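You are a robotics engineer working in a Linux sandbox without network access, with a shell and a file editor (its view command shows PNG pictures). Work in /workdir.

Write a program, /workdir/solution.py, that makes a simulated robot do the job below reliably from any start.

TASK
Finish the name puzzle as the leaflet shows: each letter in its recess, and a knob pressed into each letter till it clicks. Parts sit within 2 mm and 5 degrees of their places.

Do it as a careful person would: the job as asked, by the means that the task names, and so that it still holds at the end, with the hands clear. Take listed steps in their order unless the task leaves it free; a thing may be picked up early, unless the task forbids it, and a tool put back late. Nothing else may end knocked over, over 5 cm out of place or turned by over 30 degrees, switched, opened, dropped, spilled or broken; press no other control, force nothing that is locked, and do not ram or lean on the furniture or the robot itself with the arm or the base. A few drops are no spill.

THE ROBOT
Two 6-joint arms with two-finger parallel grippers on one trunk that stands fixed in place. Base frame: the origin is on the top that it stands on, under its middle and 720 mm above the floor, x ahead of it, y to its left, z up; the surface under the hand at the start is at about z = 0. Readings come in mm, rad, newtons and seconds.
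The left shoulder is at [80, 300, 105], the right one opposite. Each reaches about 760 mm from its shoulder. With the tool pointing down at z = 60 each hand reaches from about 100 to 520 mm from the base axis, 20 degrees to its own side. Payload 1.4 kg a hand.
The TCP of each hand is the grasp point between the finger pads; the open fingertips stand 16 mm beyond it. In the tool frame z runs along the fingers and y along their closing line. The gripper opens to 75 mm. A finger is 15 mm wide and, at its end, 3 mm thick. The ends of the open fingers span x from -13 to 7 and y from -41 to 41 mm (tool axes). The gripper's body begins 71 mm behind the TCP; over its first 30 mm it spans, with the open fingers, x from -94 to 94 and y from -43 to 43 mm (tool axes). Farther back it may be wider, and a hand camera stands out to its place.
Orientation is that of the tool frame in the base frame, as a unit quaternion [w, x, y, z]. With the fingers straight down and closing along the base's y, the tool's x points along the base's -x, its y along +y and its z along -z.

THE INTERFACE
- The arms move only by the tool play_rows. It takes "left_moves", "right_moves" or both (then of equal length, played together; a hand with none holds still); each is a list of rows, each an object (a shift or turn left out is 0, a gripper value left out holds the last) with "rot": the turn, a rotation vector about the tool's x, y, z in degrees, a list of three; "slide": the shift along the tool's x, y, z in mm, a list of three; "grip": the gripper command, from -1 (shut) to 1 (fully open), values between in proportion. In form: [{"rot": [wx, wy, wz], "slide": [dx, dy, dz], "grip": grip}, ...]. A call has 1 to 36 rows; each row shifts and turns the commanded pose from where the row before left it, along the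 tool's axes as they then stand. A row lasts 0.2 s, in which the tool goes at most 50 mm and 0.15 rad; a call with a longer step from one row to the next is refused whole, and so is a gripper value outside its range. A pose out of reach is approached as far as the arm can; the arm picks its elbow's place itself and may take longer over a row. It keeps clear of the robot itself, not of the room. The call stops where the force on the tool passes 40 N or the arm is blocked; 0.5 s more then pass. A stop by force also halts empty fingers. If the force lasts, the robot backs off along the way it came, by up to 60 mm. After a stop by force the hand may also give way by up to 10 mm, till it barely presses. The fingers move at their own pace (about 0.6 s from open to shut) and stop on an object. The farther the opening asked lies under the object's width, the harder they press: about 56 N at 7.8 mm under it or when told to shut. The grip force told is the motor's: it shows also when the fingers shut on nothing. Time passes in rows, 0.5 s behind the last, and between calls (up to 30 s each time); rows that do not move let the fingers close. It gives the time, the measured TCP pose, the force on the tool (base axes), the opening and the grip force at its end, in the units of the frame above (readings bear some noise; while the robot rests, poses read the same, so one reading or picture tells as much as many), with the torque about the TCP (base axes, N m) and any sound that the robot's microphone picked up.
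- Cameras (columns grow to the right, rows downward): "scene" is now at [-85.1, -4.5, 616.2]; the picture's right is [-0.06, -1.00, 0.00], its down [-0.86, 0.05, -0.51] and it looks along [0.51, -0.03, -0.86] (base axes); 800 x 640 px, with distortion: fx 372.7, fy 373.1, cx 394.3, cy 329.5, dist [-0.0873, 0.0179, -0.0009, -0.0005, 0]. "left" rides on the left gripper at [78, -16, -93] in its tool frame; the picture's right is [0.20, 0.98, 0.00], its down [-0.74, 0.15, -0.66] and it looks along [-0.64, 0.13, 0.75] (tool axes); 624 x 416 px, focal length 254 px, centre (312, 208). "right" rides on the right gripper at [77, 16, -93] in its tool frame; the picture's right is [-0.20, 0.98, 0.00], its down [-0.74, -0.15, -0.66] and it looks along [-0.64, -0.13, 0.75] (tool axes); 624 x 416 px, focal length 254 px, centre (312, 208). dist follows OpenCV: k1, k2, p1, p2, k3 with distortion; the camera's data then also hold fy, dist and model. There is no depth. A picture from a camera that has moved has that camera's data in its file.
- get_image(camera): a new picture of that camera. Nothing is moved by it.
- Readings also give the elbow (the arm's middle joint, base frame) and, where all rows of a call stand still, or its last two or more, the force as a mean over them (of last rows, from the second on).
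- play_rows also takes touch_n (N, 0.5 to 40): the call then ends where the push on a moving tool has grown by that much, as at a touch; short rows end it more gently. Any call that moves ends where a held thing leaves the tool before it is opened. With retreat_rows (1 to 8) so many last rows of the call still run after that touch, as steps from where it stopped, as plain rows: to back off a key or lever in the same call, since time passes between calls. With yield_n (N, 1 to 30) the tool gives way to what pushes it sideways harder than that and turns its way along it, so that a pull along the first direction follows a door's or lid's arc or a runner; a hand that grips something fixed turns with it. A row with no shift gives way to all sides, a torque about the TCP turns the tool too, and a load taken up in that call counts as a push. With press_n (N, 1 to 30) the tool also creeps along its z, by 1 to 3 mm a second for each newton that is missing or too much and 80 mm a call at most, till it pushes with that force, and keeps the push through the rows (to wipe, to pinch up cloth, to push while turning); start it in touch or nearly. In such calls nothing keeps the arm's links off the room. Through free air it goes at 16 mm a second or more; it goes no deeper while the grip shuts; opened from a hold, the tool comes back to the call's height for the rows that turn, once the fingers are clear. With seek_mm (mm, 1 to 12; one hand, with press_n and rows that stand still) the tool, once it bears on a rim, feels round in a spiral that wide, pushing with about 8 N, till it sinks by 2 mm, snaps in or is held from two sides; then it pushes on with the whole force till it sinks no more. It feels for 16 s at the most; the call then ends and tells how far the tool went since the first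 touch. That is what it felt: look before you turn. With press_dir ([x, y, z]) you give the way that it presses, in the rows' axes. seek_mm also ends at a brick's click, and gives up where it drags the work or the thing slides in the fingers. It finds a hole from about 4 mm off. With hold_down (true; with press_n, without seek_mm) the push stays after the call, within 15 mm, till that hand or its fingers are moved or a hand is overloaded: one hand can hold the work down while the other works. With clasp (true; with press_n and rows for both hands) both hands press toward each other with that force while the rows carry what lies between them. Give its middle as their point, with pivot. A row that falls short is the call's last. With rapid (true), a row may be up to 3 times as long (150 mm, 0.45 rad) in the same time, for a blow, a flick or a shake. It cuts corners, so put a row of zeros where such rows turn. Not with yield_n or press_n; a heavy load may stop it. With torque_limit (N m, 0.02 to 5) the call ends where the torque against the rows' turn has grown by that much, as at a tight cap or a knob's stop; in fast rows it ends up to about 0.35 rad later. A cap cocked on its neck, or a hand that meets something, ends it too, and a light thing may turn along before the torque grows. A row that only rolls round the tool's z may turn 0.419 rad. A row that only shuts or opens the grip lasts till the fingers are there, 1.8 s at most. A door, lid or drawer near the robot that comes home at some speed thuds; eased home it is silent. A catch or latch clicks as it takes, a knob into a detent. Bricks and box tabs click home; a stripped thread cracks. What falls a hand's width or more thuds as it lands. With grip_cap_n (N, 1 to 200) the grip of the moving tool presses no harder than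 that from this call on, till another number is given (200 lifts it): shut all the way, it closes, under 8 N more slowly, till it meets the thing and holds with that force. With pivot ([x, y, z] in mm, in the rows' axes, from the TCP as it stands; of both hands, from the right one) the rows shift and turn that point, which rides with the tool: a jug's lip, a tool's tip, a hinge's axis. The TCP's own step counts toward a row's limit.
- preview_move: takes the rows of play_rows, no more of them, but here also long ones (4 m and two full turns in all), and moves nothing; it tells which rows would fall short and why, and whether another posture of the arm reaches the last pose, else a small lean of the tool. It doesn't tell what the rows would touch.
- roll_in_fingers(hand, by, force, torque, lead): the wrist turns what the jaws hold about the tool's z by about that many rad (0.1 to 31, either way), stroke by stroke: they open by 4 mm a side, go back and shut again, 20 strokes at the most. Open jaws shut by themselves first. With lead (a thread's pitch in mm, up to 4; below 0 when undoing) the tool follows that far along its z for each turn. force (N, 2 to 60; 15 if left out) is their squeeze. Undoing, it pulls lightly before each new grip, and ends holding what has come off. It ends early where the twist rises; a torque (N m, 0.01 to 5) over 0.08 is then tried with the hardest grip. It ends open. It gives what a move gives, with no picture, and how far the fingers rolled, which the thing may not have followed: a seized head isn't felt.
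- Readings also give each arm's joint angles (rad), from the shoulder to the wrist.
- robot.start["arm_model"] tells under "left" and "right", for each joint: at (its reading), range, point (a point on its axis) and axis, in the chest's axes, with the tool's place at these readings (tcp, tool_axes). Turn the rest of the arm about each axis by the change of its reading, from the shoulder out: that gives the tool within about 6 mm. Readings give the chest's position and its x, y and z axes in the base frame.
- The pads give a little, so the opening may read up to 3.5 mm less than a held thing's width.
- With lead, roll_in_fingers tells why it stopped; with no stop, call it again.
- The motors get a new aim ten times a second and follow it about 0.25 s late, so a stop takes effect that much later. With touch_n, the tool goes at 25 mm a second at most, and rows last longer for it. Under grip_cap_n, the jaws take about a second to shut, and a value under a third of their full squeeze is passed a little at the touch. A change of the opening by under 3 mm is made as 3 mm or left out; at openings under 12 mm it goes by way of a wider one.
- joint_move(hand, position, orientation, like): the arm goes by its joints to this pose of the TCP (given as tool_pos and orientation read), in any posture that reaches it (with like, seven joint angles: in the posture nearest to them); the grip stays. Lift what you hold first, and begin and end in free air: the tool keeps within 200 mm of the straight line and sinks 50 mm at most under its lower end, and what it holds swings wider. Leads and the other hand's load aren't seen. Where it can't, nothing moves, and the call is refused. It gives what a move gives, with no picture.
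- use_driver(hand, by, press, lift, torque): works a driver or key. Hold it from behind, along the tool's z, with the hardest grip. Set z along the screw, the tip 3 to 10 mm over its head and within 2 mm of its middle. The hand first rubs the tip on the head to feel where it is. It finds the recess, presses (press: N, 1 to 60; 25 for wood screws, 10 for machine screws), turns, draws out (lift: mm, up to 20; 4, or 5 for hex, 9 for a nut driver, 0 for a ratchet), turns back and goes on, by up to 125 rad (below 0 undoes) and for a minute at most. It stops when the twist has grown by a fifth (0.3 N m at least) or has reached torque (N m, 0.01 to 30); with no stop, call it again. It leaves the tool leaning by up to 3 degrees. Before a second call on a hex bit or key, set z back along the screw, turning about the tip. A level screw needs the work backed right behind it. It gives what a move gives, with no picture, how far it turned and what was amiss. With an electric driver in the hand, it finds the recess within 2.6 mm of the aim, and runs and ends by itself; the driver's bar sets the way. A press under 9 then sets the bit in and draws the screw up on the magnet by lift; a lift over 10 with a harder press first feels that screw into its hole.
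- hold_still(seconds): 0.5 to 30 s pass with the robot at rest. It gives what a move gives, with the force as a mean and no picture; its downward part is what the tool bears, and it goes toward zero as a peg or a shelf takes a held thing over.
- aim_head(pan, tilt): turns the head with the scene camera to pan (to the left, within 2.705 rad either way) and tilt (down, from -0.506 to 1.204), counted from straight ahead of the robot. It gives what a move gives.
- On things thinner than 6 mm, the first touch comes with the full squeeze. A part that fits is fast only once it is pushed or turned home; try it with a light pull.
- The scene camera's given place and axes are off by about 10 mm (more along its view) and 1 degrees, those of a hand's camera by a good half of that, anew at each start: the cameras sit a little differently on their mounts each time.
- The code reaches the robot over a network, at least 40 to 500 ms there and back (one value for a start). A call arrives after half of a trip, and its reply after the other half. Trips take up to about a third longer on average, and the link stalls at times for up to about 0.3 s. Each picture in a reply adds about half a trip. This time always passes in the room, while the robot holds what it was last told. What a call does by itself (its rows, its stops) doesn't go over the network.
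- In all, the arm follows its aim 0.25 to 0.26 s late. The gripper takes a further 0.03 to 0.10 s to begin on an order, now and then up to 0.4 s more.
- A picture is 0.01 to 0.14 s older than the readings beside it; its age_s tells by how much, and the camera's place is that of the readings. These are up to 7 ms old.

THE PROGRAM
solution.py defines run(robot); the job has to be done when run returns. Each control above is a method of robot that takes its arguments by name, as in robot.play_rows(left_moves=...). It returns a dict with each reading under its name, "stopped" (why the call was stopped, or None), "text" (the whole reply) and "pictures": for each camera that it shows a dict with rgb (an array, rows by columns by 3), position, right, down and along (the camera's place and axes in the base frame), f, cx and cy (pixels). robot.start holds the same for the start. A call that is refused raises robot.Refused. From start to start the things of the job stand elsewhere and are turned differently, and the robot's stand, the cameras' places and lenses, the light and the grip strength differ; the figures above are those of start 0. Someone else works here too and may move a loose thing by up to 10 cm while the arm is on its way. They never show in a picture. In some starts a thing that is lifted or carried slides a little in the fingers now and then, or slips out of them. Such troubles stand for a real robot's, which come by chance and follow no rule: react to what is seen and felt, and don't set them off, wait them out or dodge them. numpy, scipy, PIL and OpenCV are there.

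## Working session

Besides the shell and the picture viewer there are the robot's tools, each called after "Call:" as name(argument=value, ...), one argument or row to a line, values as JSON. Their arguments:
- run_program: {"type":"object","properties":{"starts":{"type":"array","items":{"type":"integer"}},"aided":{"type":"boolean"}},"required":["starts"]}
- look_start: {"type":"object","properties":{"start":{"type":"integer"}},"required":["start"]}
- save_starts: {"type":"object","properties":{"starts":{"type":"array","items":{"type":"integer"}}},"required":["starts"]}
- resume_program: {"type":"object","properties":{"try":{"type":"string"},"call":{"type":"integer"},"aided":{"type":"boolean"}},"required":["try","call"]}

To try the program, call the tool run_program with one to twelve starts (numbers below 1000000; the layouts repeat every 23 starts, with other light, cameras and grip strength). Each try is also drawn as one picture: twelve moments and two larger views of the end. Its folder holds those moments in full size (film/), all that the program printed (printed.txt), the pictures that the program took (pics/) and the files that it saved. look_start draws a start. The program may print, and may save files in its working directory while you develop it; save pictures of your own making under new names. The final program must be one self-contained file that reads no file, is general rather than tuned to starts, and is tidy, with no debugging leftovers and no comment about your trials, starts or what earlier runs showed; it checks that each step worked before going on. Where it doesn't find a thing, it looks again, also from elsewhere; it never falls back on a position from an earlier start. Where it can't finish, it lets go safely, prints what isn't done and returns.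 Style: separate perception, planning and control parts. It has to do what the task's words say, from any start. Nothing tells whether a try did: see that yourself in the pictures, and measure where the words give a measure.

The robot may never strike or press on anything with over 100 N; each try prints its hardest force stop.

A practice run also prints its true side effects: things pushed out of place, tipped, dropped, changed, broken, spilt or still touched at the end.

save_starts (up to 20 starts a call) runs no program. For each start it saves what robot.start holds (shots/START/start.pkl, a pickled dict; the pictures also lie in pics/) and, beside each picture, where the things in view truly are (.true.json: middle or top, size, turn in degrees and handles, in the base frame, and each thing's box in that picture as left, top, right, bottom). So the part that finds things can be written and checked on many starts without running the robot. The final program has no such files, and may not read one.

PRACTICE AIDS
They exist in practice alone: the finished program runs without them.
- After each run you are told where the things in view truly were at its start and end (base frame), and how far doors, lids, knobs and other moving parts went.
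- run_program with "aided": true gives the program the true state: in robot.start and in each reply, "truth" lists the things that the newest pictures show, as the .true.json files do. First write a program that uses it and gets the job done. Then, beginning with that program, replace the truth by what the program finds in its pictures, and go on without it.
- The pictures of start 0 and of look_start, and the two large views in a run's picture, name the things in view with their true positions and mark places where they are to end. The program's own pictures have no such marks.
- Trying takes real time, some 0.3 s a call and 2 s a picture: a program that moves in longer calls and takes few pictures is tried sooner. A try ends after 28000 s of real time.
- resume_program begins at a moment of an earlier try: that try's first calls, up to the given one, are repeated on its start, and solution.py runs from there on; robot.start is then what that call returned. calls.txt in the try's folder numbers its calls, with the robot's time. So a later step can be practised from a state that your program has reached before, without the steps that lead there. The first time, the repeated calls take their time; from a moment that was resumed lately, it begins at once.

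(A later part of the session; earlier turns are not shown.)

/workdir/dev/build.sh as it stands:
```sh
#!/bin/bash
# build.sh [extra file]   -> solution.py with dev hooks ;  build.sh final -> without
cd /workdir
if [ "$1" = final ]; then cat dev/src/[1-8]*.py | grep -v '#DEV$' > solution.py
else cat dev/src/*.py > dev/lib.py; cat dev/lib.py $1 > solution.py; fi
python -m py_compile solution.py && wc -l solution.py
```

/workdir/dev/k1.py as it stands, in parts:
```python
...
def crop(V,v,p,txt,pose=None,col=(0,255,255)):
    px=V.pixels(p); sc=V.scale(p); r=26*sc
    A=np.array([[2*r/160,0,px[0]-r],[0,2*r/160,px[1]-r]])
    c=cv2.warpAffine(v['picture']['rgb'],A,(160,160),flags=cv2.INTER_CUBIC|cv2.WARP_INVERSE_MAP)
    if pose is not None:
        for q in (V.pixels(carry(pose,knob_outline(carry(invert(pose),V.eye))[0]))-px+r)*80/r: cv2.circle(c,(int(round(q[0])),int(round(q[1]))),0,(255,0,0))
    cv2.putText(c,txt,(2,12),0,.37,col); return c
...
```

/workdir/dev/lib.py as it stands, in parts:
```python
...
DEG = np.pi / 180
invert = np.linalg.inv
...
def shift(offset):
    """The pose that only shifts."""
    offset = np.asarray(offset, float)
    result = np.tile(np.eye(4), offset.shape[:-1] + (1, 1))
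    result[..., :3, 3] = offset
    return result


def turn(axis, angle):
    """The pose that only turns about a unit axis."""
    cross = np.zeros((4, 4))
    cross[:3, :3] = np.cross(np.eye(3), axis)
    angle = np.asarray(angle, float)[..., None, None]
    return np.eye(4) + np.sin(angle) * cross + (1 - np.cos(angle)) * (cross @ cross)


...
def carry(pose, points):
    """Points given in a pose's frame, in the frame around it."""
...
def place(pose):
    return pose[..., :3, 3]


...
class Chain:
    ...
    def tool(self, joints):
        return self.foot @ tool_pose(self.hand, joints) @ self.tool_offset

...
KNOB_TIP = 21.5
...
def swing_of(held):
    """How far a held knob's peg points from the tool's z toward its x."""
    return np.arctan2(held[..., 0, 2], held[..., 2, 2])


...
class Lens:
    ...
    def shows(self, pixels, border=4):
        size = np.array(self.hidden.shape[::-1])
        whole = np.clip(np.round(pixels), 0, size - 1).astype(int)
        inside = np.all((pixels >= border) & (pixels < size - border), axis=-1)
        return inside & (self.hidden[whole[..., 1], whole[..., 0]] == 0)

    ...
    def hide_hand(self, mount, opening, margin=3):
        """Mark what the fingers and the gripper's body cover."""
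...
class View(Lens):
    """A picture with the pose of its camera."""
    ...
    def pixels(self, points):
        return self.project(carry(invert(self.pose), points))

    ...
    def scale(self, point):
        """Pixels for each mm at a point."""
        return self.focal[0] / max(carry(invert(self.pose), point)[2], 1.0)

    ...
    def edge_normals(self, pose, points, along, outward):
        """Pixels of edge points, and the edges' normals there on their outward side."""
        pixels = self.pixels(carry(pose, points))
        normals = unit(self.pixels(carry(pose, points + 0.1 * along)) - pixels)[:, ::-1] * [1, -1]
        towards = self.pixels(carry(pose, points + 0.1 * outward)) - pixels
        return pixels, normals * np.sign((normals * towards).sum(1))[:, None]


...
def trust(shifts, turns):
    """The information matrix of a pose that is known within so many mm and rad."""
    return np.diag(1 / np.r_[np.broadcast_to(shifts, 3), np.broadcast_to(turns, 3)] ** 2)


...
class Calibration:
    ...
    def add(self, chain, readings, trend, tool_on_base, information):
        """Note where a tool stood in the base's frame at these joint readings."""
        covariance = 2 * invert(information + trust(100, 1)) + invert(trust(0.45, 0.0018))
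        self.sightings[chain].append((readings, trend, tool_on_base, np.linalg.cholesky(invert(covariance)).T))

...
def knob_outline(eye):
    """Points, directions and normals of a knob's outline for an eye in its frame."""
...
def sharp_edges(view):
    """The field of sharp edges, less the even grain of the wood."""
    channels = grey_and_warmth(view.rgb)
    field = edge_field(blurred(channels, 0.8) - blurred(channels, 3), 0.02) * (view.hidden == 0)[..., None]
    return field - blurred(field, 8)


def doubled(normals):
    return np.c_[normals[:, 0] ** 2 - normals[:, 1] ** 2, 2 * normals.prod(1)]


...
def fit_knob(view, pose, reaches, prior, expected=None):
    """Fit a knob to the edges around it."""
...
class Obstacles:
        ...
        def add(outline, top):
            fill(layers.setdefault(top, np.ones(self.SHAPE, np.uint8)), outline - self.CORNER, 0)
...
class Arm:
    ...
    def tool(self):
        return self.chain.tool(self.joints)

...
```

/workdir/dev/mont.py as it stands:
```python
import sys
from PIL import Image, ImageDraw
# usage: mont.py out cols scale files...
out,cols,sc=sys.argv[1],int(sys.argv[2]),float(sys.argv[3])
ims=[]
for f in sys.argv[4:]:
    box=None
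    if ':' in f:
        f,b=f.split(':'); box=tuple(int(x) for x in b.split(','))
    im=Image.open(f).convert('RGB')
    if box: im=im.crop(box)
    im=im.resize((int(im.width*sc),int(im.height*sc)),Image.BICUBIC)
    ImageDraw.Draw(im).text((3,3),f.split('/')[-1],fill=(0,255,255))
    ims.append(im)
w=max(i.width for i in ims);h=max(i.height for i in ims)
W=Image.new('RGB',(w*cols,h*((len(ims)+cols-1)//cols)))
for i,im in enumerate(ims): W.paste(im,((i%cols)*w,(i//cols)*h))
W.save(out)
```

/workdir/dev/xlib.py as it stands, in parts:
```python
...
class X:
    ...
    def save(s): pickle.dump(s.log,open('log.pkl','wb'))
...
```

```bash
cd /workdir; cut -c1-260 runs/018_start0/trace.txt; cat dev/dump.py
```

```text
[1] knob 0.89 [212.49  82.9   14.07] [-0.66  0.73 -0.17] 1.00
[1] grasp 75.00 2.04 0.58 46.00
[2] hover [ 0.1   1.22 -0.82 -0.84  0.18 -0.  ] 0.88 71
[2]    lower 0.00 [ -0.37  -0.06 -13.95] [ 0.01 -0.31  0.07]
[2]    lower 0.49 [ -0.65  -0.66 -11.44] [-0.   -0.32  0.13]
[2]    lower 0.73 [ 0.01  1.56 -8.68] [-0.08  0.19  0.  ]
[2]    lower 0.22 [ 0.59  0.22 -5.17] [-0.08  0.08  0.06]
[2]    lower 0.21 [-0.34  1.14 -2.57] [-0.09  0.19  0.06]
[2]    lower 0.98 [-0.58  1.15 -2.3 ] [-0.11  0.31  0.06]
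[2]    lower 1.88 [-0.38  0.82 -2.39] [-0.09  0.19  0.07]
[2]    lower 2.89 [-0.81  0.97 -2.21] [-0.13  0.31  0.23]
[2]    lower 3.61 [-0.89  0.92 -2.11] [-0.12  0.31  0.13]
[2]    lower 4.48 [ 0.03  1.42 -2.22] [-0.1   0.42 -0.1 ]
[2]    lower 5.13 [-0.53  0.98 -2.23] [-0.07  0.43  0.11]
[2]    lower 6.01 [-0.58  0.82 -2.12] [-0.13  0.36  0.14]
[2]    lower 7.07 [-0.35  0.96 -2.12] [-0.13  0.42  0.08]
[2]    lower 7.91 [-0.27  1.12 -1.92] [-0.07  0.43  0.08]
[2]    lower 8.93 [-0.64  0.51 -2.13] [-0.15  0.42  0.19]
[2]    lower 9.90 [-1.06  0.45 -2.04] [-0.16  0.42  0.25]
[2] grip 12.00 [ 0.06  0.71 -2.05 -0.03 -0.27 -0.36]
[2] expected [ 0.09  0.   12.17] 75.00
[3] held knob [ 0.1   0.22 13.17] 76.10 0.03 0.98 48 0.36 11.80
[3] pivot 0.55 [-20. -52.  -8.] 46.00
[3]    lower 0.00 [ -0.71  -0.61 -13.03] [ 0.02 -0.11  0.21]
[3]    lower 2.63 [ -1.02   0.43 -11.67] [-0.02 -0.11  0.17]
[3]    lower 4.60 [-0.43  2.63 -9.64] [ 0.28 -0.19 -0.33]
[3]    lower 4.79 [ 1.5   1.56 -5.89] [-0.03 -0.16 -0.4 ]
[3]    lower 4.64 [ 2.58  0.6  -3.24] [-0.38 -0.09 -0.35]
[3]    lower 4.67 [ 2.55  0.6  -2.88] [-0.21  0.19 -0.18]
[3]    lower 2.96 [ 2.39 -0.12 -0.79] [-0.57  0.26 -0.09]
[3]    lower 3.17 [ 2.32 -0.19 -1.01] [-0.49  0.25 -0.08]
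[3]    lower 2.35 [-0.52  0.06  0.13] [-0.02  0.2   0.05]
[3] loose 11.80 19.80
[3]    piv [-19.42   0.25  14.9 ] [ 0.12 -0.25  0.03] [0.03 0.23 0.18]
[3]    piv [-19.58  -0.01  14.81] [2.28 0.01 0.12] [-0.01  0.27  0.2 ]
[3]    piv [-18.65  -0.15  14.45] [2.53 0.15 1.68] [0.06 2.1  0.13]
[3]    piv [-18.23   2.48  13.31] [ 3.37 -2.48  3.91] [-0.87  2.36  0.17]
[4]    piv [-16.16   2.75  15.65] [ 2.64 -2.75  2.55] [-0.79  2.15  0.19]
[4]    piv [-15.77   2.93  16.13] [ 3.67 -2.93  2.92] [-1.14  1.9   0.19]
[4]    piv [-13.11   2.75  19.21] [ 2.48 -2.75  0.58] [-0.76  1.58  0.15]
[4]    piv [-12.32   2.62  19.55] [ 3.21 -2.62  0.86] [-0.92  1.68  0.27]
[5]    piv [-9.7   2.56 21.45] [ 2.16 -2.56 -0.57] [-0.81  1.19  0.1 ]
[5]    piv [-6.69  2.15 23.08] [ 0.74 -2.15 -1.86] [-0.72  0.49  0.07]
[5]    piv [-4.72  2.3  23.9 ] [ 0.39 -2.3  -2.46] [-0.67 -0.14  0.32]
[5]    piv [-2.78  2.18 24.23] [ 0.08 -2.18 -2.73] [-0.36  0.09  0.28]
[5]    piv [-2.78  2.2  24.14] [ 0.08 -2.2  -2.64] [-0.47  0.1   0.3 ]
[5]    piv [-2.35  2.04 24.37] [-0.35 -2.04 -2.87] [-0.21 -0.08  0.27]
[5]    piv [-2.38  1.94 24.22] [-0.32 -1.94 -2.72] [-0.21 -0.08  0.27]
[6] held knob [ 0.04  0.32 12.14] -30.05 -0.03 0.71 15 0.21 11.50
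[6] pivot 0.02 [-181.  -22.   -8.] 46.00
[6]    lower 0.00 [  2.02   0.24 -16.03] [-0.07  0.15 -0.25]
[6]    lower 3.05 [  0.45   0.55 -15.08] [ 0.36  0.32 -0.07]
[6]    lower 3.77 [ -0.64  -0.14 -11.8 ] [0.71 0.57 0.13]
[6]    lower 2.98 [ 0.48 -1.09 -7.01] [ 0.02 -0.03  0.4 ]
[6]    lower 4.40 [-2.14  0.37 -4.93] [0.27 0.22 0.44]
[6]    lower 3.61 [-0.3  -0.36 -2.37] [0.12 0.12 0.25]
[6]    lower 4.79 [-0.08 -0.07 -2.37] [0.11 0.12 0.14]
[6]    lower 5.98 [-0.5  -0.54 -2.37] [0.13 0.12 0.34]
[6]    lower 7.08 [-0.53 -0.61 -2.29] [0.17 0.15 0.26]
[6]    lower 7.96 [-0.07 -0.11 -2.03] [ 0.15 -0.06  0.08]
[6]    lower 8.99 [-0.13  0.07 -2.04] [ 0.2  -0.02  0.06]
[6]    lower 10.01 [-0.06  0.16 -2.04] [ 0.19 -0.02  0.05]
[6] loose 12.20 6.90
[6]    piv [-19.13   0.52  18.49] [ 1.92 -0.52 -1.56] [ 0.27  0.04 -0.02]
[6]    piv [-13.41   0.04  14.1 ] [-1.8  -0.04  2.83] [-0.11  0.19 -0.25]
[6]    piv [-12.74  -0.03  13.7 ] [-1.39  0.03  4.08] [-0.07  0.1  -0.46]
[6]    piv [-12.58  -0.37  13.83] [-0.4   0.37  4.71] [-0.13  0.05 -0.15]
[6]    piv [-13.87  -1.35  14.15] [2.07 1.35 5.07] [-0.44 -0.2  -0.09]
[6]    piv [-10.94   0.8   17.65] [ 0.37 -0.8   2.17] [-0.41 -0.17  0.12]
[6]    piv [-10.42   0.07  17.86] [ 1.1  -0.07  2.47] [-0.42 -0.22  0.51]
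[6]    piv [-8.22 -0.13 19.49] [0.19 0.13 1.26] [-0.25 -0.05  0.12]
[6]    piv [-6.47  0.4  20.21] [-0.25 -0.4   0.86] [-0.1   0.17  0.1 ]
[6]    piv [-5.36 -0.96 20.71] [-0.03  0.96  0.6 ] [ 0.03 -0.26 -0.16]
[6]    piv [-3.08  2.36 24.03] [-0.96 -2.36 -2.58] [ 0.44  0.07 -0.2 ]
[6]    piv [-2.15  1.26 23.76] [-0.55 -1.26 -2.26] [ 0.38  0.12 -0.08]
[6]    piv [-2.2   0.73 23.21] [-0.5  -0.73 -1.71] [ 0.22 -0.08  0.18]
[6]    piv [-2.23  0.66 22.86] [-0.47 -0.66 -1.36] [ 0.09 -0.13  0.08]
[6]    piv [-2.1   0.46 22.37] [-0.6  -0.46 -0.87] [ 0.03 -0.18  0.23]
[7] held knob [ 4.6   0.37 15.29] -26.90 -0.04 0.67 14 0.04 11.80
[7] pivot 0.01 [-181.  -22.   -8.] 46.00
[7]    lower 0.00 [  1.89   2.3  -14.44] [-0.03 -0.03  0.02]
[7]    lower 1.04 [ -0.89  -0.09 -11.49] [ 0.33  0.18 -0.03]
[7]    lower 1.58 [-0.44 -0.74 -8.03] [ 0.3   0.16 -0.01]
[7]    lower 3.87 [-1.58  0.35 -6.32] [0.59 0.38 0.07]
[7]    lower 2.74 [-0.82 -0.87 -2.03] [ 0.18  0.27 -0.16]
[7]    lower 3.35 [-0.43 -0.14 -1.63] [ 0.24  0.19 -0.17]
[7]    lower 3.15 [-0.04  0.28 -0.61] [ 0.17  0.15 -0.54]
[7] loose 12.50 7.50
[7]    piv [-19.69  -1.01  15.19] [3.38 1.01 2.44] [-0.49 -0.23  0.15]
[7]    piv [-15.    -1.8   16.42] [0.69 1.8  1.21] [-0.24 -0.1   0.06]
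[7]    piv [-13.11   0.49  17.86] [-0.17 -0.49  0.49] [0.02 0.12 0.04]
[7]    piv [-11.45   0.37  18.68] [-0.76 -0.37  0.32] [0.17 0.27 0.01]
[7]    piv [-10.98   1.69  19.71] [-0.12 -1.69 -0.13] [0.31 0.38 0.03]
[7]    piv [-9.25  0.52 20.17] [-0.7  -0.52 -0.09] [ 0.16  0.49 -0.2 ]
[7]    piv [-7.05 -0.04 20.32] [-1.73  0.04  0.19] [0.05 0.29 0.17]
[7]    piv [-7.01 -0.06 20.58] [-0.59  0.06  0.28] [-0.09  0.2   0.22]
[7]    piv [-6.22 -0.15 21.07] [-0.17  0.15  0.07] [-0.16  0.17  0.05]
[7]    piv [-5.11 -0.1  21.38] [-0.05  0.1  -0.04] [-0.11  0.24 -0.02]
[7]    piv [-3.84 -1.1  20.74] [-0.1   1.1   0.72] [-0.25  0.09 -0.08]
[7]    piv [-2.1  -0.1  21.53] [-0.6   0.1  -0.03] [-0.24  0.12 -0.27]
[7]    piv [-2.69 -1.06 21.71] [-0.01  1.06 -0.21] [-0.37  0.01 -0.26]
[7]    piv [-2.88 -0.86 21.73] [ 0.18  0.86 -0.23] [-0.21 -0.01  0.07]
[7]    piv [-2.65 -0.82 21.72] [-0.05  0.82 -0.22] [-0.26 -0.05  0.07]
[8] held knob [ 8.61  2.46 17.13] -8.74 1.46 0.27 12 0.25 11.80
[8] insertion 0.06
[9] held knob [ 8.73  0.64 17.03] -16.48 -0.64 0.40 14 0.00 11.80
[9] letter [ 1.13 -0.59 -0.81 -0.01 -0.06 -0.67] 0.95 55
[9]    lower 0.00 [-0.83 -1.45 -6.54] [-0.01 -0.22 -0.21]
[9]    lower 0.19 [-1.95 -1.04 -4.95] [ 0.15 -0.12 -0.11]
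[9]    lower 0 [-1.3  -1.64 -4.24] [ 0.04 -0.11 -0.15]
[9]    lower 0 [ 0.26 -1.5  -2.04] [-0.38 -0.08 -0.23]
[9]    lower 0.07 [ 0.11 -1.51 -1.63] [-0.44 -0.07 -0.22]
[9]    lower 0.28 [-0.84 -0.45 -1.44] [-0.17 -0.1   0.12]
[9]    lower 0.80 [ 0.    0.29 -1.24] [-0.02 -0.12  0.26]
[9]    lower 0.97 [-1.22  0.65 -0.72] [ 0.11 -0.13  0.38]
[9]    lower 0.58 [-0.66  0.46 -0.32] [-0.01 -0.13  0.39]
[10] held knob [ 8.48 -0.51 18.08] -15.35 0.43 0.37 11 0.39 11.80
[10] letter [ 0.98 -0.55 -1.22 -0.02 -0.09 -0.05] 0.90 57
[10]    lower 0.00 [ -0.43   0.14 -11.67] [ 0.14 -0.12  0.29]
[10]    lower 0.19 [ -0.08  -0.03 -10.86] [ 0.15 -0.16  0.15]
[10]    lower 1.07 [  0.03  -0.08 -10.75] [ 0.16 -0.17  0.15]
[10]    lower 0.80 [ 0.62 -0.32 -9.47] [-0.07 -0.03 -0.01]
[10]    lower 0.90 [ 0.59  0.22 -8.73] [ 0.07 -0.05 -0.15]
[10]    lower 1.28 [ 0.69 -0.09 -8.15] [ 0.06 -0.05 -0.06]
[10]    lower 1.76 [-0.56 -0.11 -7.8 ] [ 0.21 -0.06  0.  ]
[10]    lower 1.57 [ 0.69  0.37 -6.61] [ 0.02 -0.19 -0.24]
[10]    lower 1.52 [ 0.66  0.43 -5.86] [-0.22 -0.18 -0.21]
[10]    lower 2.00 [ 0.03  0.16 -5.65] [-0.13 -0.06 -0.13]
[10]    lower 1.63 [ 0.19 -1.16 -4.29] [-0.13 -0.07 -0.12]
[10]    lower 1.46 [ 0.55 -1.21 -4.07] [-0.24 -0.06 -0.02]
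[10]    lower 1.33 [-0.87  0.94 -3.95] [ 0.39 -0.11 -0.05]
[10]    lower 1.22 [-0.58  0.96 -3.83] [ 0.28 -0.1   0.04]
[10]    lower 1.19 [-0.35  0.68 -3.68] [ 0.18  0.08 -0.09]
[10]    lower 1.81 [-0.38  0.61 -3.57] [0.17 0.09 0.05]
[10]    lower 2.52 [-0.14  0.64 -3.48] [0.17 0.03 0.04]
[10]    lower 0.87 [ 1.95 -0.81 -0.93] [-0.19  0.05 -0.25]
[10]    lower 0.97 [ 1.36 -1.38 -1.03] [-0.22  0.06 -0.07]
[10]    lower 0 [ 1.96 -1.97  1.05] [-0.62  0.1  -0.13]
[10] left -1.05
[11] push 3 True [ 2.64 -1.95 11.01] [-0.89  0.27 -0.17] [1.1, -1.7, 3.2] [0.02, 0.0, 0.02] {'stopped': None}
[11] push 6 True [ 3.29 -2.03 11.46] [-1.1   0.4  -0.08] [-1.1, 2.0, 5.8] [0.04, -0.03, -0.05] {'stopped': None}
[11] push 9 True [ 3.38 -2.44 11.88] [-1.21  0.52 -0.2 ] [-1.6, 1.2, 8.3] [0.07, -0.08, -0.03] {'stopped': None}
[11] push 12 True [ 9.03  0.51 18.1 ] [-1.65  2.11 -0.34] [0.1, -1.9, 6.4] [0.12, -0.13, -0.02] {'stopped': None}
[11] push 15 True [ 9.79  0.56 20.09] [-1.8   2.52 -0.28] [0.0, -1.2, 10.2] [0.1, -0.1, -0.04] {'stopped': None}
[11] push 18 True [10.1   0.62 20.49] [-1.74  2.52 -0.28] [-0.1, -1.4, 14.8] [-0.01, -0.09, -0.02] {'stopped': None}
[11] push 21 True [ 9.96  0.24 20.89] [-1.8   2.52 -0.27] [0.4, -1.7, 17.0] [-0.01, -0.06, 0.0] {'stopped': None}
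[11] push 24 True [10.17 -0.07 21.22] [-1.91  2.65 -0.38] [-1.1, -0.7, 18.5] [-0.07, -0.1, -0.03] {'stopped': None}
[11] push 27 True [10.41 -0.03 21.42] [-1.91  2.64 -0.27] [-1.5, -0.2, 21.5] [-0.07, -0.13, -0.04] {'stopped': None}
import pickle,sys,os
from PIL import Image
for d in sys.argv[1:]:
    L=pickle.load(open(d+'/log.pkl','rb'))['views']; os.makedirs(d+'/v',exist_ok=True)
    for i,l in enumerate(L): Image.fromarray(l['picture']['rgb']).save(f"{d}/v/{i:03d}.png")
    print(len(L))
```

```bash
cd /workdir; python dev/dump.py runs/018_start0 && python dev/mont.py dev/m1.png 3 1 runs/018_start0/v/0{00,01,02,03,04,05,06,07,08,09,10,11}.png
```

```text
13
```

View /workdir/dev/m1.png

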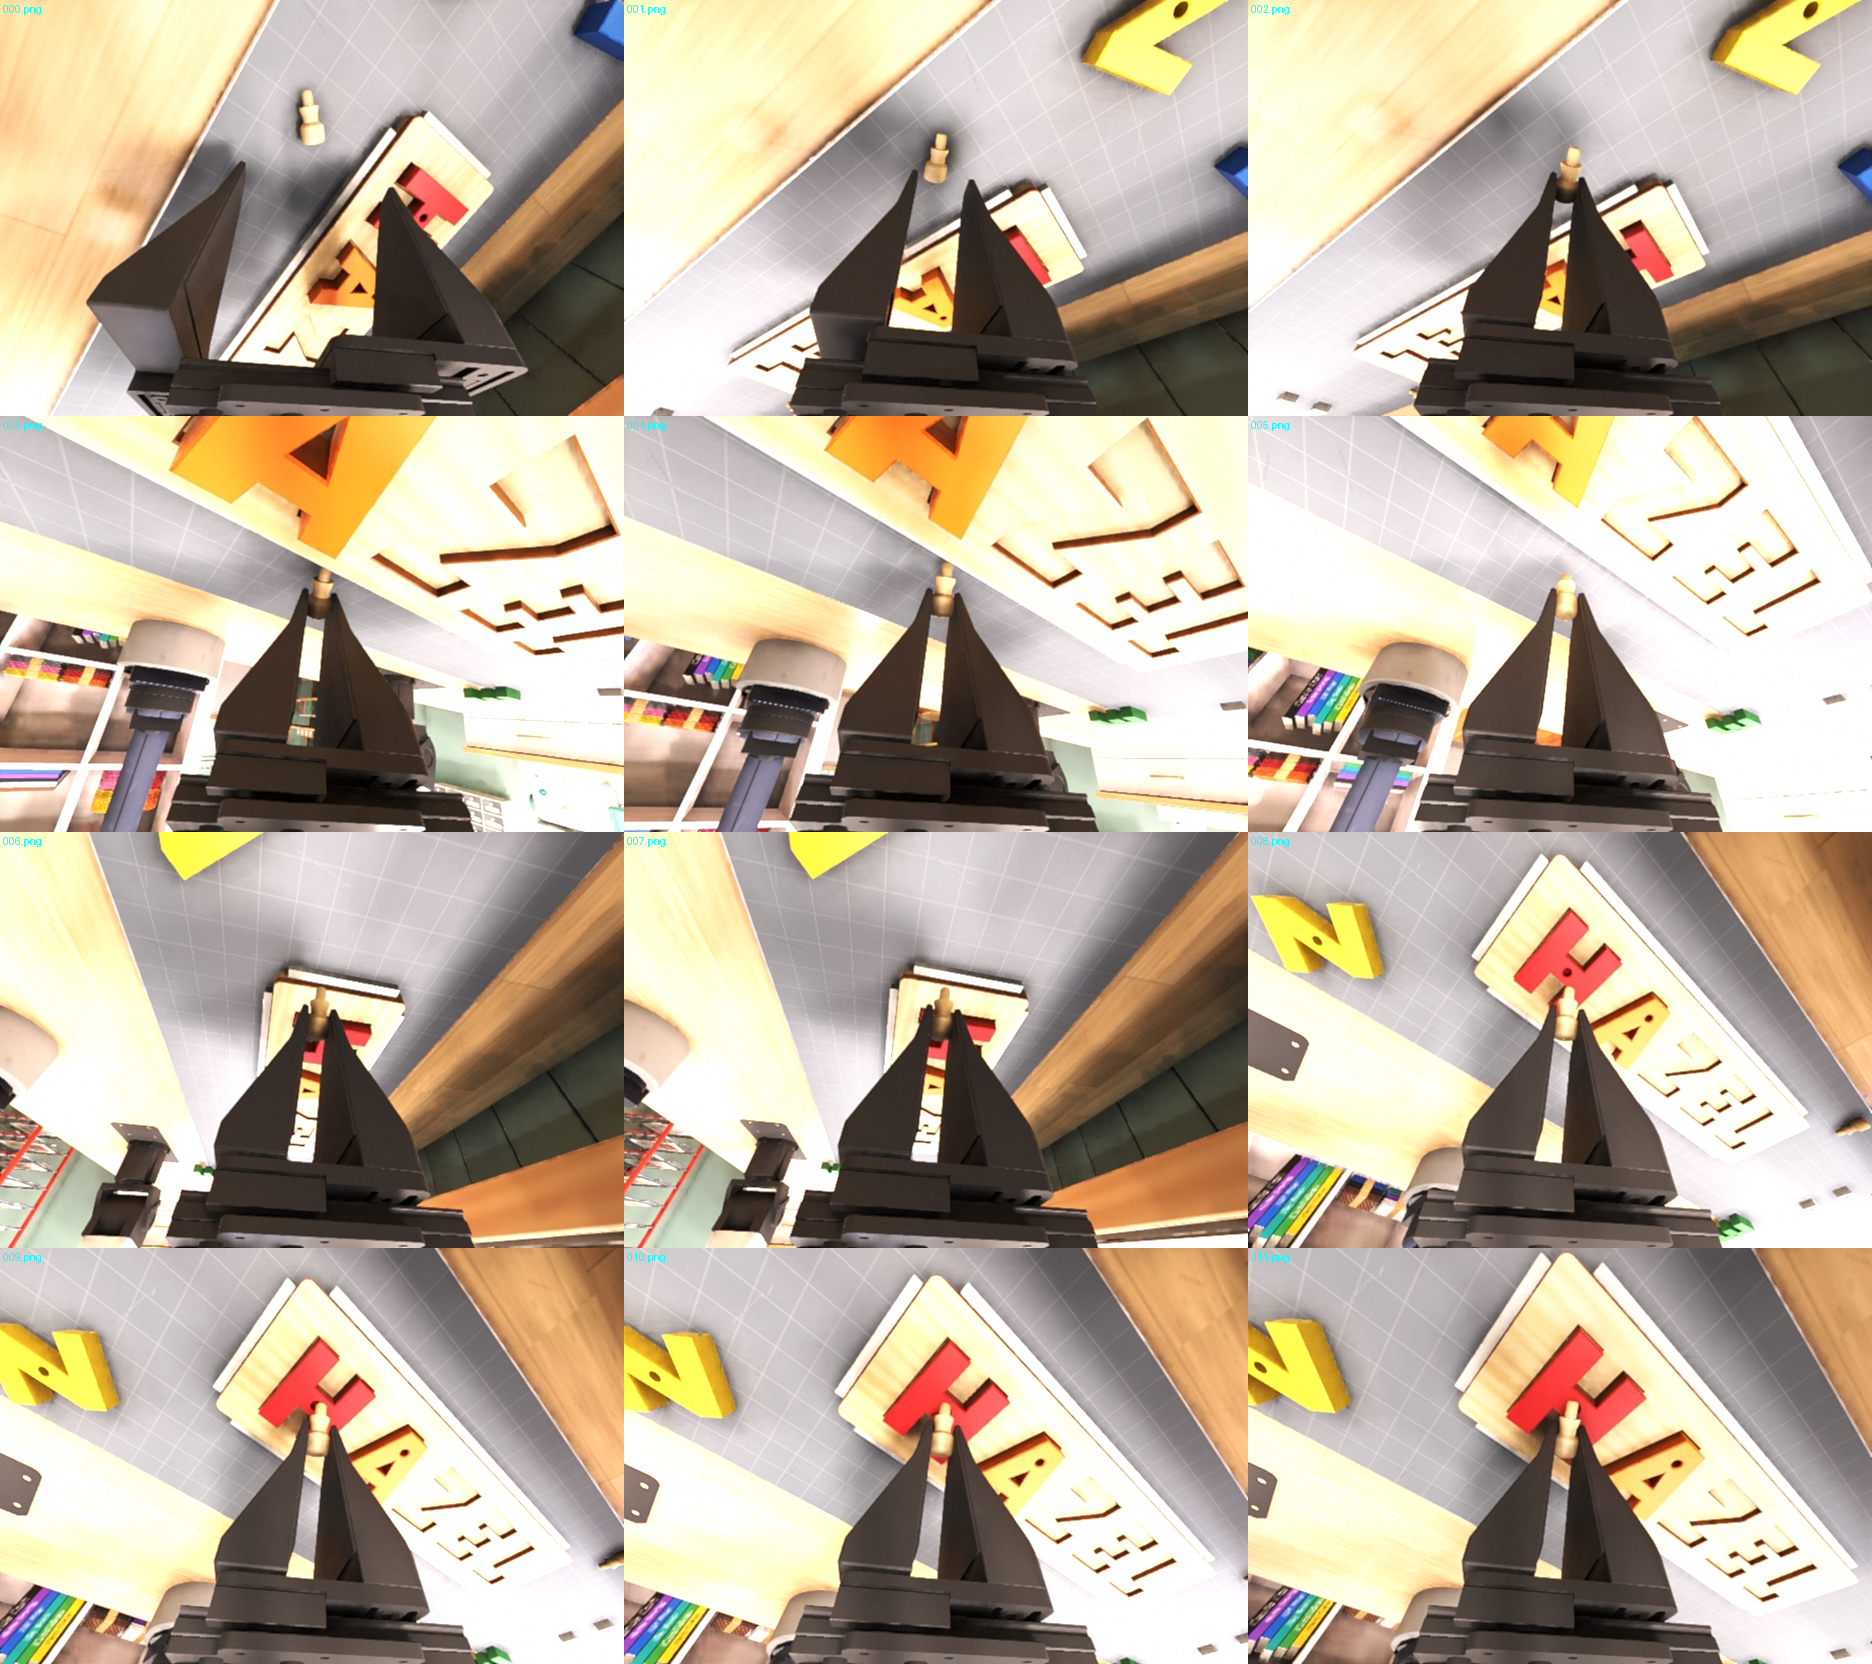

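```bash
cd /workdir; cat > dev/h1.py <<'E'
import sys; sys.path.insert(0,'/workdir/dev')
from lib import *
from PIL import Image, ImageDraw
def tile(l, poses, S=8, h=36, cols=((0,255,0),(255,0,255),(0,160,255)), centre=None):
    v=View(l['picture'], l['pose']); c=np.round(v.pixels(carry(l['tool'],[2,0,18]) if centre is None else centre)).astype(int)
    im=Image.fromarray(l['picture']['rgb']).crop((c[0]-h,c[1]-h,c[0]+h,c[1]+h)).resize((2*h*S,2*h*S),Image.BICUBIC); d=ImageDraw.Draw(im)
    for p,col in zip(poses,cols):
        px=v.pixels(carry(p,knob_outline(carry(invert(p),v.eye))[0]))
        for x,y in (px-c+h+0.5)*S: d.ellipse((x-1.5,y-1.5,x+1.5,y+1.5),fill=col)
    return im
def sheet(ts, cols, out='/workdir/dev/m1.png'):
    w,h=ts[0].size; M=Image.new('RGB',(w*cols,h*((len(ts)+cols-1)//cols)))
    for i,t in enumerate(ts): M.paste(t,(i%cols*w,i//cols*h))
    M.save(out)
if __name__=='__main__':
    L=pickle.load(open(sys.argv[1]+'/log.pkl','rb'))['views']
    sheet([tile(L[i],[L[i]['knob']] if 'knob' in L[i] else [],6) for i in map(int,sys.argv[2:])],4)
E
python dev/h1.py runs/018_start0 2 3 4 5 6 7 8 9 10 11 12
```

```text
(no output)
```

View /workdir/dev/m1.png

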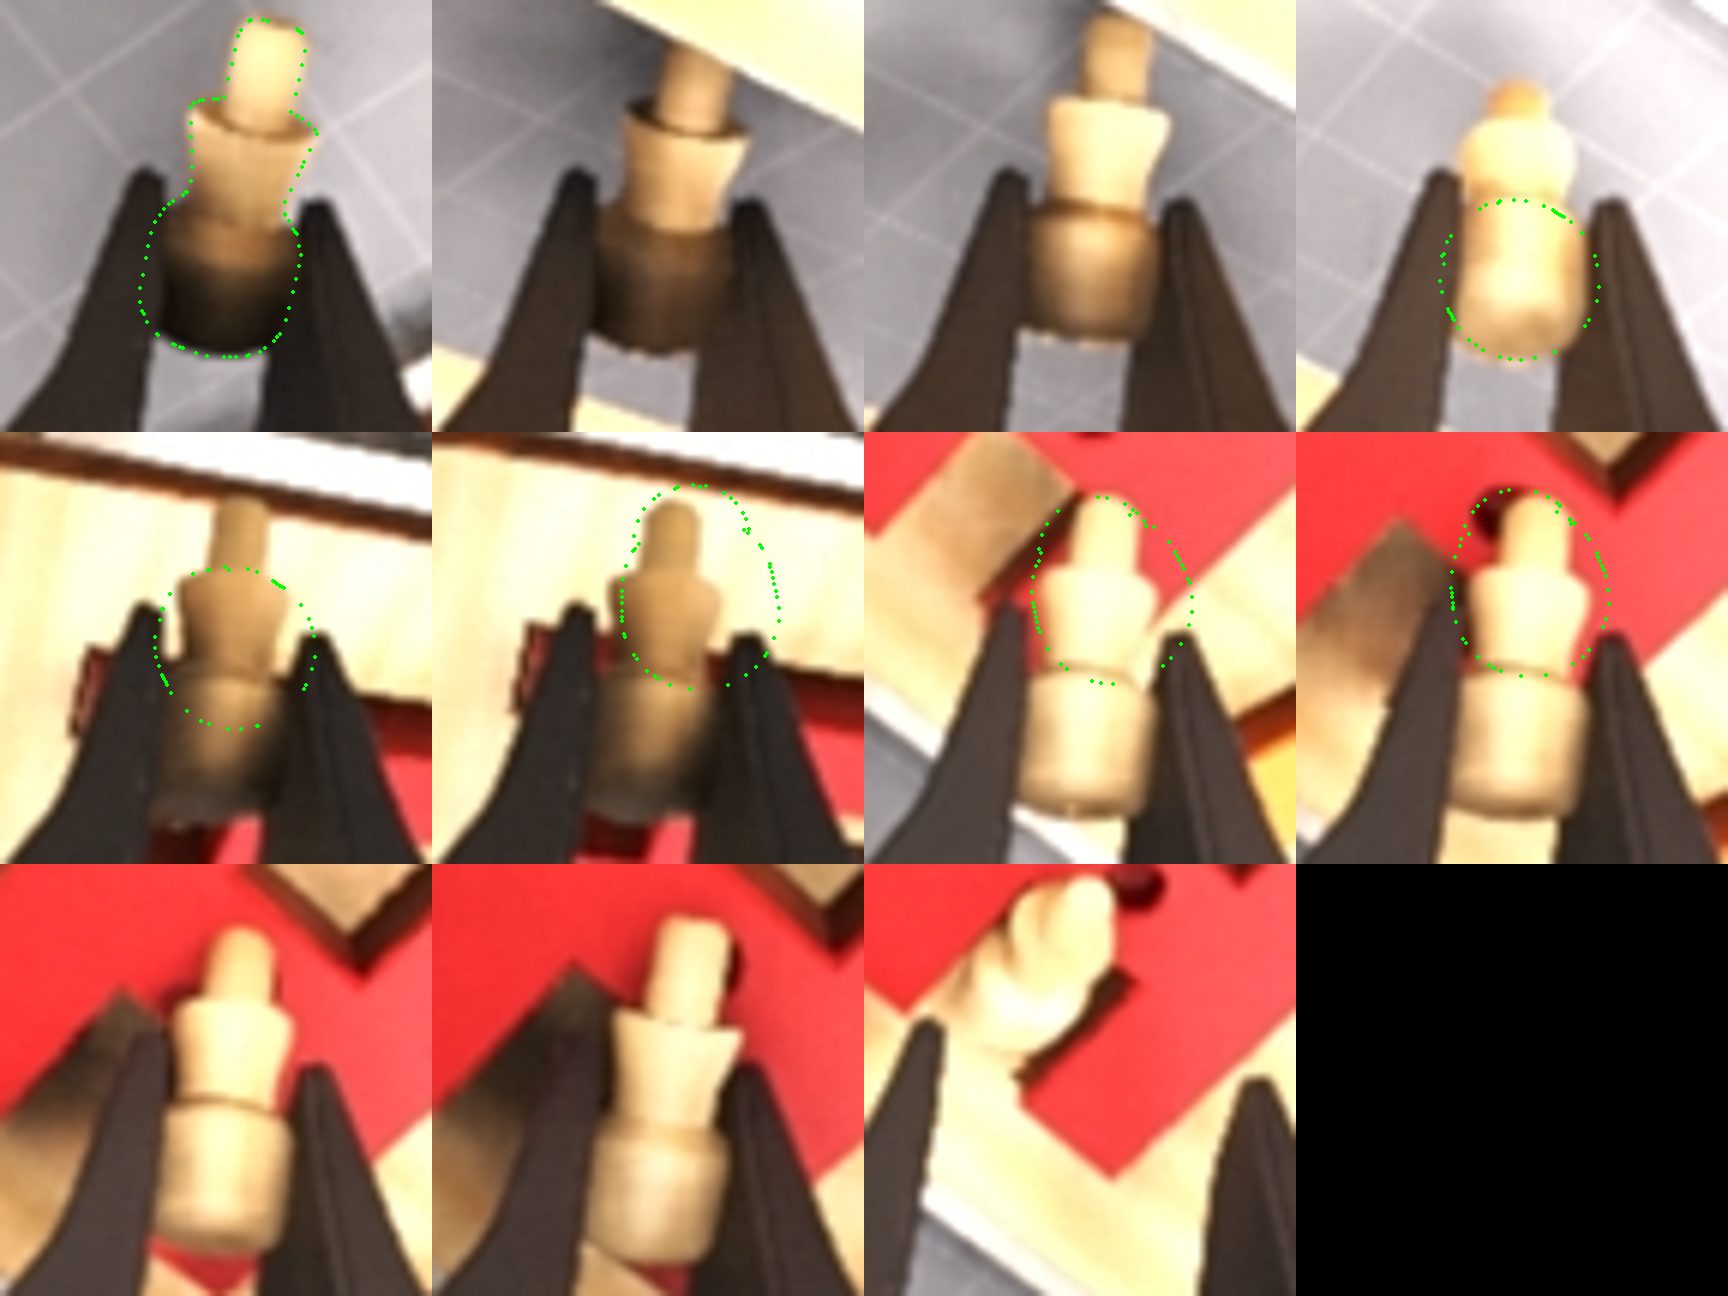

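```bash
cd /workdir; cat > dev/h2.py <<'E'
from h1 import *
def held_scores(view, tool, head, swings, radius):
    field = sharp_edges(view); out=[]
    middle=carry(tool,head); scale=view.scale(middle)
    reach, half = int(radius*scale)+1, int(30*scale)+1
    centre = np.round(view.pixels(middle)).astype(int)
    patch = cv2.warpAffine(field, np.c_[np.eye(2), reach + half - centre], (2 * (reach + half) + 1,) * 2)
    for s in swings:
        pose=tool@shift(head)@turn(Y,s)
        pixels, normals = view.edge_normals(pose, *knob_outline(carry(invert(pose), view.eye)))
        k=view.shows(pixels); pixels,normals=pixels[k],normals[k]
        columns, rows = np.clip(np.round(pixels).astype(int) - centre + half, 0, 2 * half).T
        template = np.zeros((2 * half + 1, 2 * half + 1, 2), np.float32)
        np.add.at(template, (rows, columns), doubled(normals))
        _, score, _, corner = cv2.minMaxLoc(cv2.matchTemplate(patch, template, cv2.TM_CCORR))
        out.append((s/DEG,score,len(pixels),*(np.array(corner)-reach)))
    return np.array(out)
if __name__=='__main__':
    L=pickle.load(open('runs/018_start0/log.pkl','rb'))['views']; ts=[]
    for i in range(2,12):
        l=L[i]; v=View(l['picture'],l['pose']); v.hide_hand(l['mount'],l['opening'],1)
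        o=held_scores(v,l['tool'],np.array([0.1,0,13]),np.arange(-40,111,4)*DEG,4)
        sc=o[:,1]-0.3*o[:,2]; b=sc.argmax()
        print(i,o[b],'|',' '.join(f'{x:.0f}' for x in sc))
        pose=l['tool']@shift([0.1,0,13])@turn(Y,o[b,0]*DEG); pose=shift(v.pose[:3,:2]@o[b,3:]/v.scale(place(pose)))@pose
        fit=fit_knob(v,pose,(3,2,2,2),trust((1.5,.7,1.5),(.02,.3,.01)),l['tool']@shift([0.1,0,13])@turn(Y,o[b,0]*DEG)); h=invert(l['tool'])@fit.pose
        print('    ',place(h),swing_of(h)/DEG,carry(h,KNOB_TIP*Z),fit.support,fit.count)
        ts.append(tile(l,[fit.pose],6))
    sheet(ts,4)
E
dev/build.sh >/dev/null; python dev/h2.py
```

```text
2 [68.   48.62 57.    1.    0.  ] | 7 6 2 4 1 2 3 -0 0 4 4 4 -1 -1 -3 -3 9 10 16 22 21 20 19 20 18 18 20 32 31 28 26 25 20 18 11 4 1 0
     [-0.18  0.44 13.47] 73.95704484902458 [20.48  0.35 19.41] 0.9333333333333333 56
3 [72.   34.22 58.    1.    0.  ] | 6 8 5 1 1 2 0 0 1 3 1 2 1 2 3 4 14 15 15 14 13 12 13 11 8 11 11 16 17 16 16 13 15 13 6 4 4 -0
     [-0.42  0.42 14.08] 88.30185161937885 [21.06 -0.09 14.71] 0.6727272727272727 37
4 [44.   46.84 58.    1.   -1.  ] | 9 7 7 6 3 2 1 -2 -2 1 2 2 -2 5 2 2 15 12 17 22 24 29 27 27 27 14 18 18 16 18 17 14 14 11 11 6 1 -1
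     [-0.05  0.4  14.  ] 49.33998139563026 [16.26  0.35 28.01] 1.0 54
5 [12.   29.99 47.    0.   -1.  ] | 8 10 7 7 4 5 3 3 -0 3 5 4 7 16 14 5 7 0 -2 -3 -5 -5 -3 -6 -6 -5 -7 -6 -7 -7 -4 -3 -3 -5 -4 -2 -1 -1
     [ 0.28 -0.14 12.8 ] 12.094479723946511 [ 4.78 -0.3  33.82] 0.851063829787234 40
6 [32.   30.42 54.    0.    5.  ] | 3 4 3 3 -0 0 -1 3 1 -1 -1 0 2 5 9 13 14 13 14 14 9 13 13 4 5 2 7 6 3 2 1 1 1 -0 3 0 -2 -2
     [-2.21 -0.17 10.03] 41.857521248855015 [12.13 -0.14 26.04] 0.6428571428571429 36
7 [32.   40.62 54.    0.    6.  ] | 1 6 4 2 -0 2 -0 1 1 -0 1 2 2 6 11 13 14 19 24 21 20 15 11 5 8 3 7 7 5 2 3 1 1 0 3 7 6 3
     [-2.24  0.2  10.65] 34.58129317296808 [ 9.97  0.3  28.36] 0.7592592592592593 41
8 [36.   48.63 57.    0.    5.  ] | 13 14 8 6 3 3 3 1 -1 4 1 3 0 7 7 9 20 18 29 32 28 24 16 13 14 11 15 18 16 15 12 12 12 10 13 12 9 6
     [-1.98  0.18 10.82] 35.82130826161349 [10.6   0.3  28.25] 0.7115384615384616 37
9 [36.   51.08 57.    0.    6.  ] | 14 14 11 8 5 6 5 1 -1 4 1 4 1 10 11 8 20 21 31 34 29 27 19 12 11 12 13 15 14 14 12 15 12 11 13 13 9 5
     [-1.96  0.35 10.75] 35.654648600854856 [10.57  0.22 28.22] 0.8909090909090909 49
10 [36.   48.11 57.    0.    6.  ] | 9 15 11 7 6 6 4 -1 -1 -1 1 3 0 7 7 7 18 19 29 31 24 26 20 12 9 6 11 15 14 13 12 13 12 9 12 10 6 2
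     [-1.66  0.36 10.25] 34.39258118147654 [10.49  0.28 27.99] 0.8947368421052632 51
11 [64.   37.17 48.    0.    7.  ] | 3 1 0 -0 0 -0 -2 -3 -4 -1 -1 -2 1 -1 -4 -1 0 -1 3 6 6 8 15 13 20 17 23 20 20 18 12 10 8 7 1 1 3 2
     [-2.46  0.62 10.57] 62.56913515750921 [16.62  0.56 20.47] 0.8478260869565217 39
```

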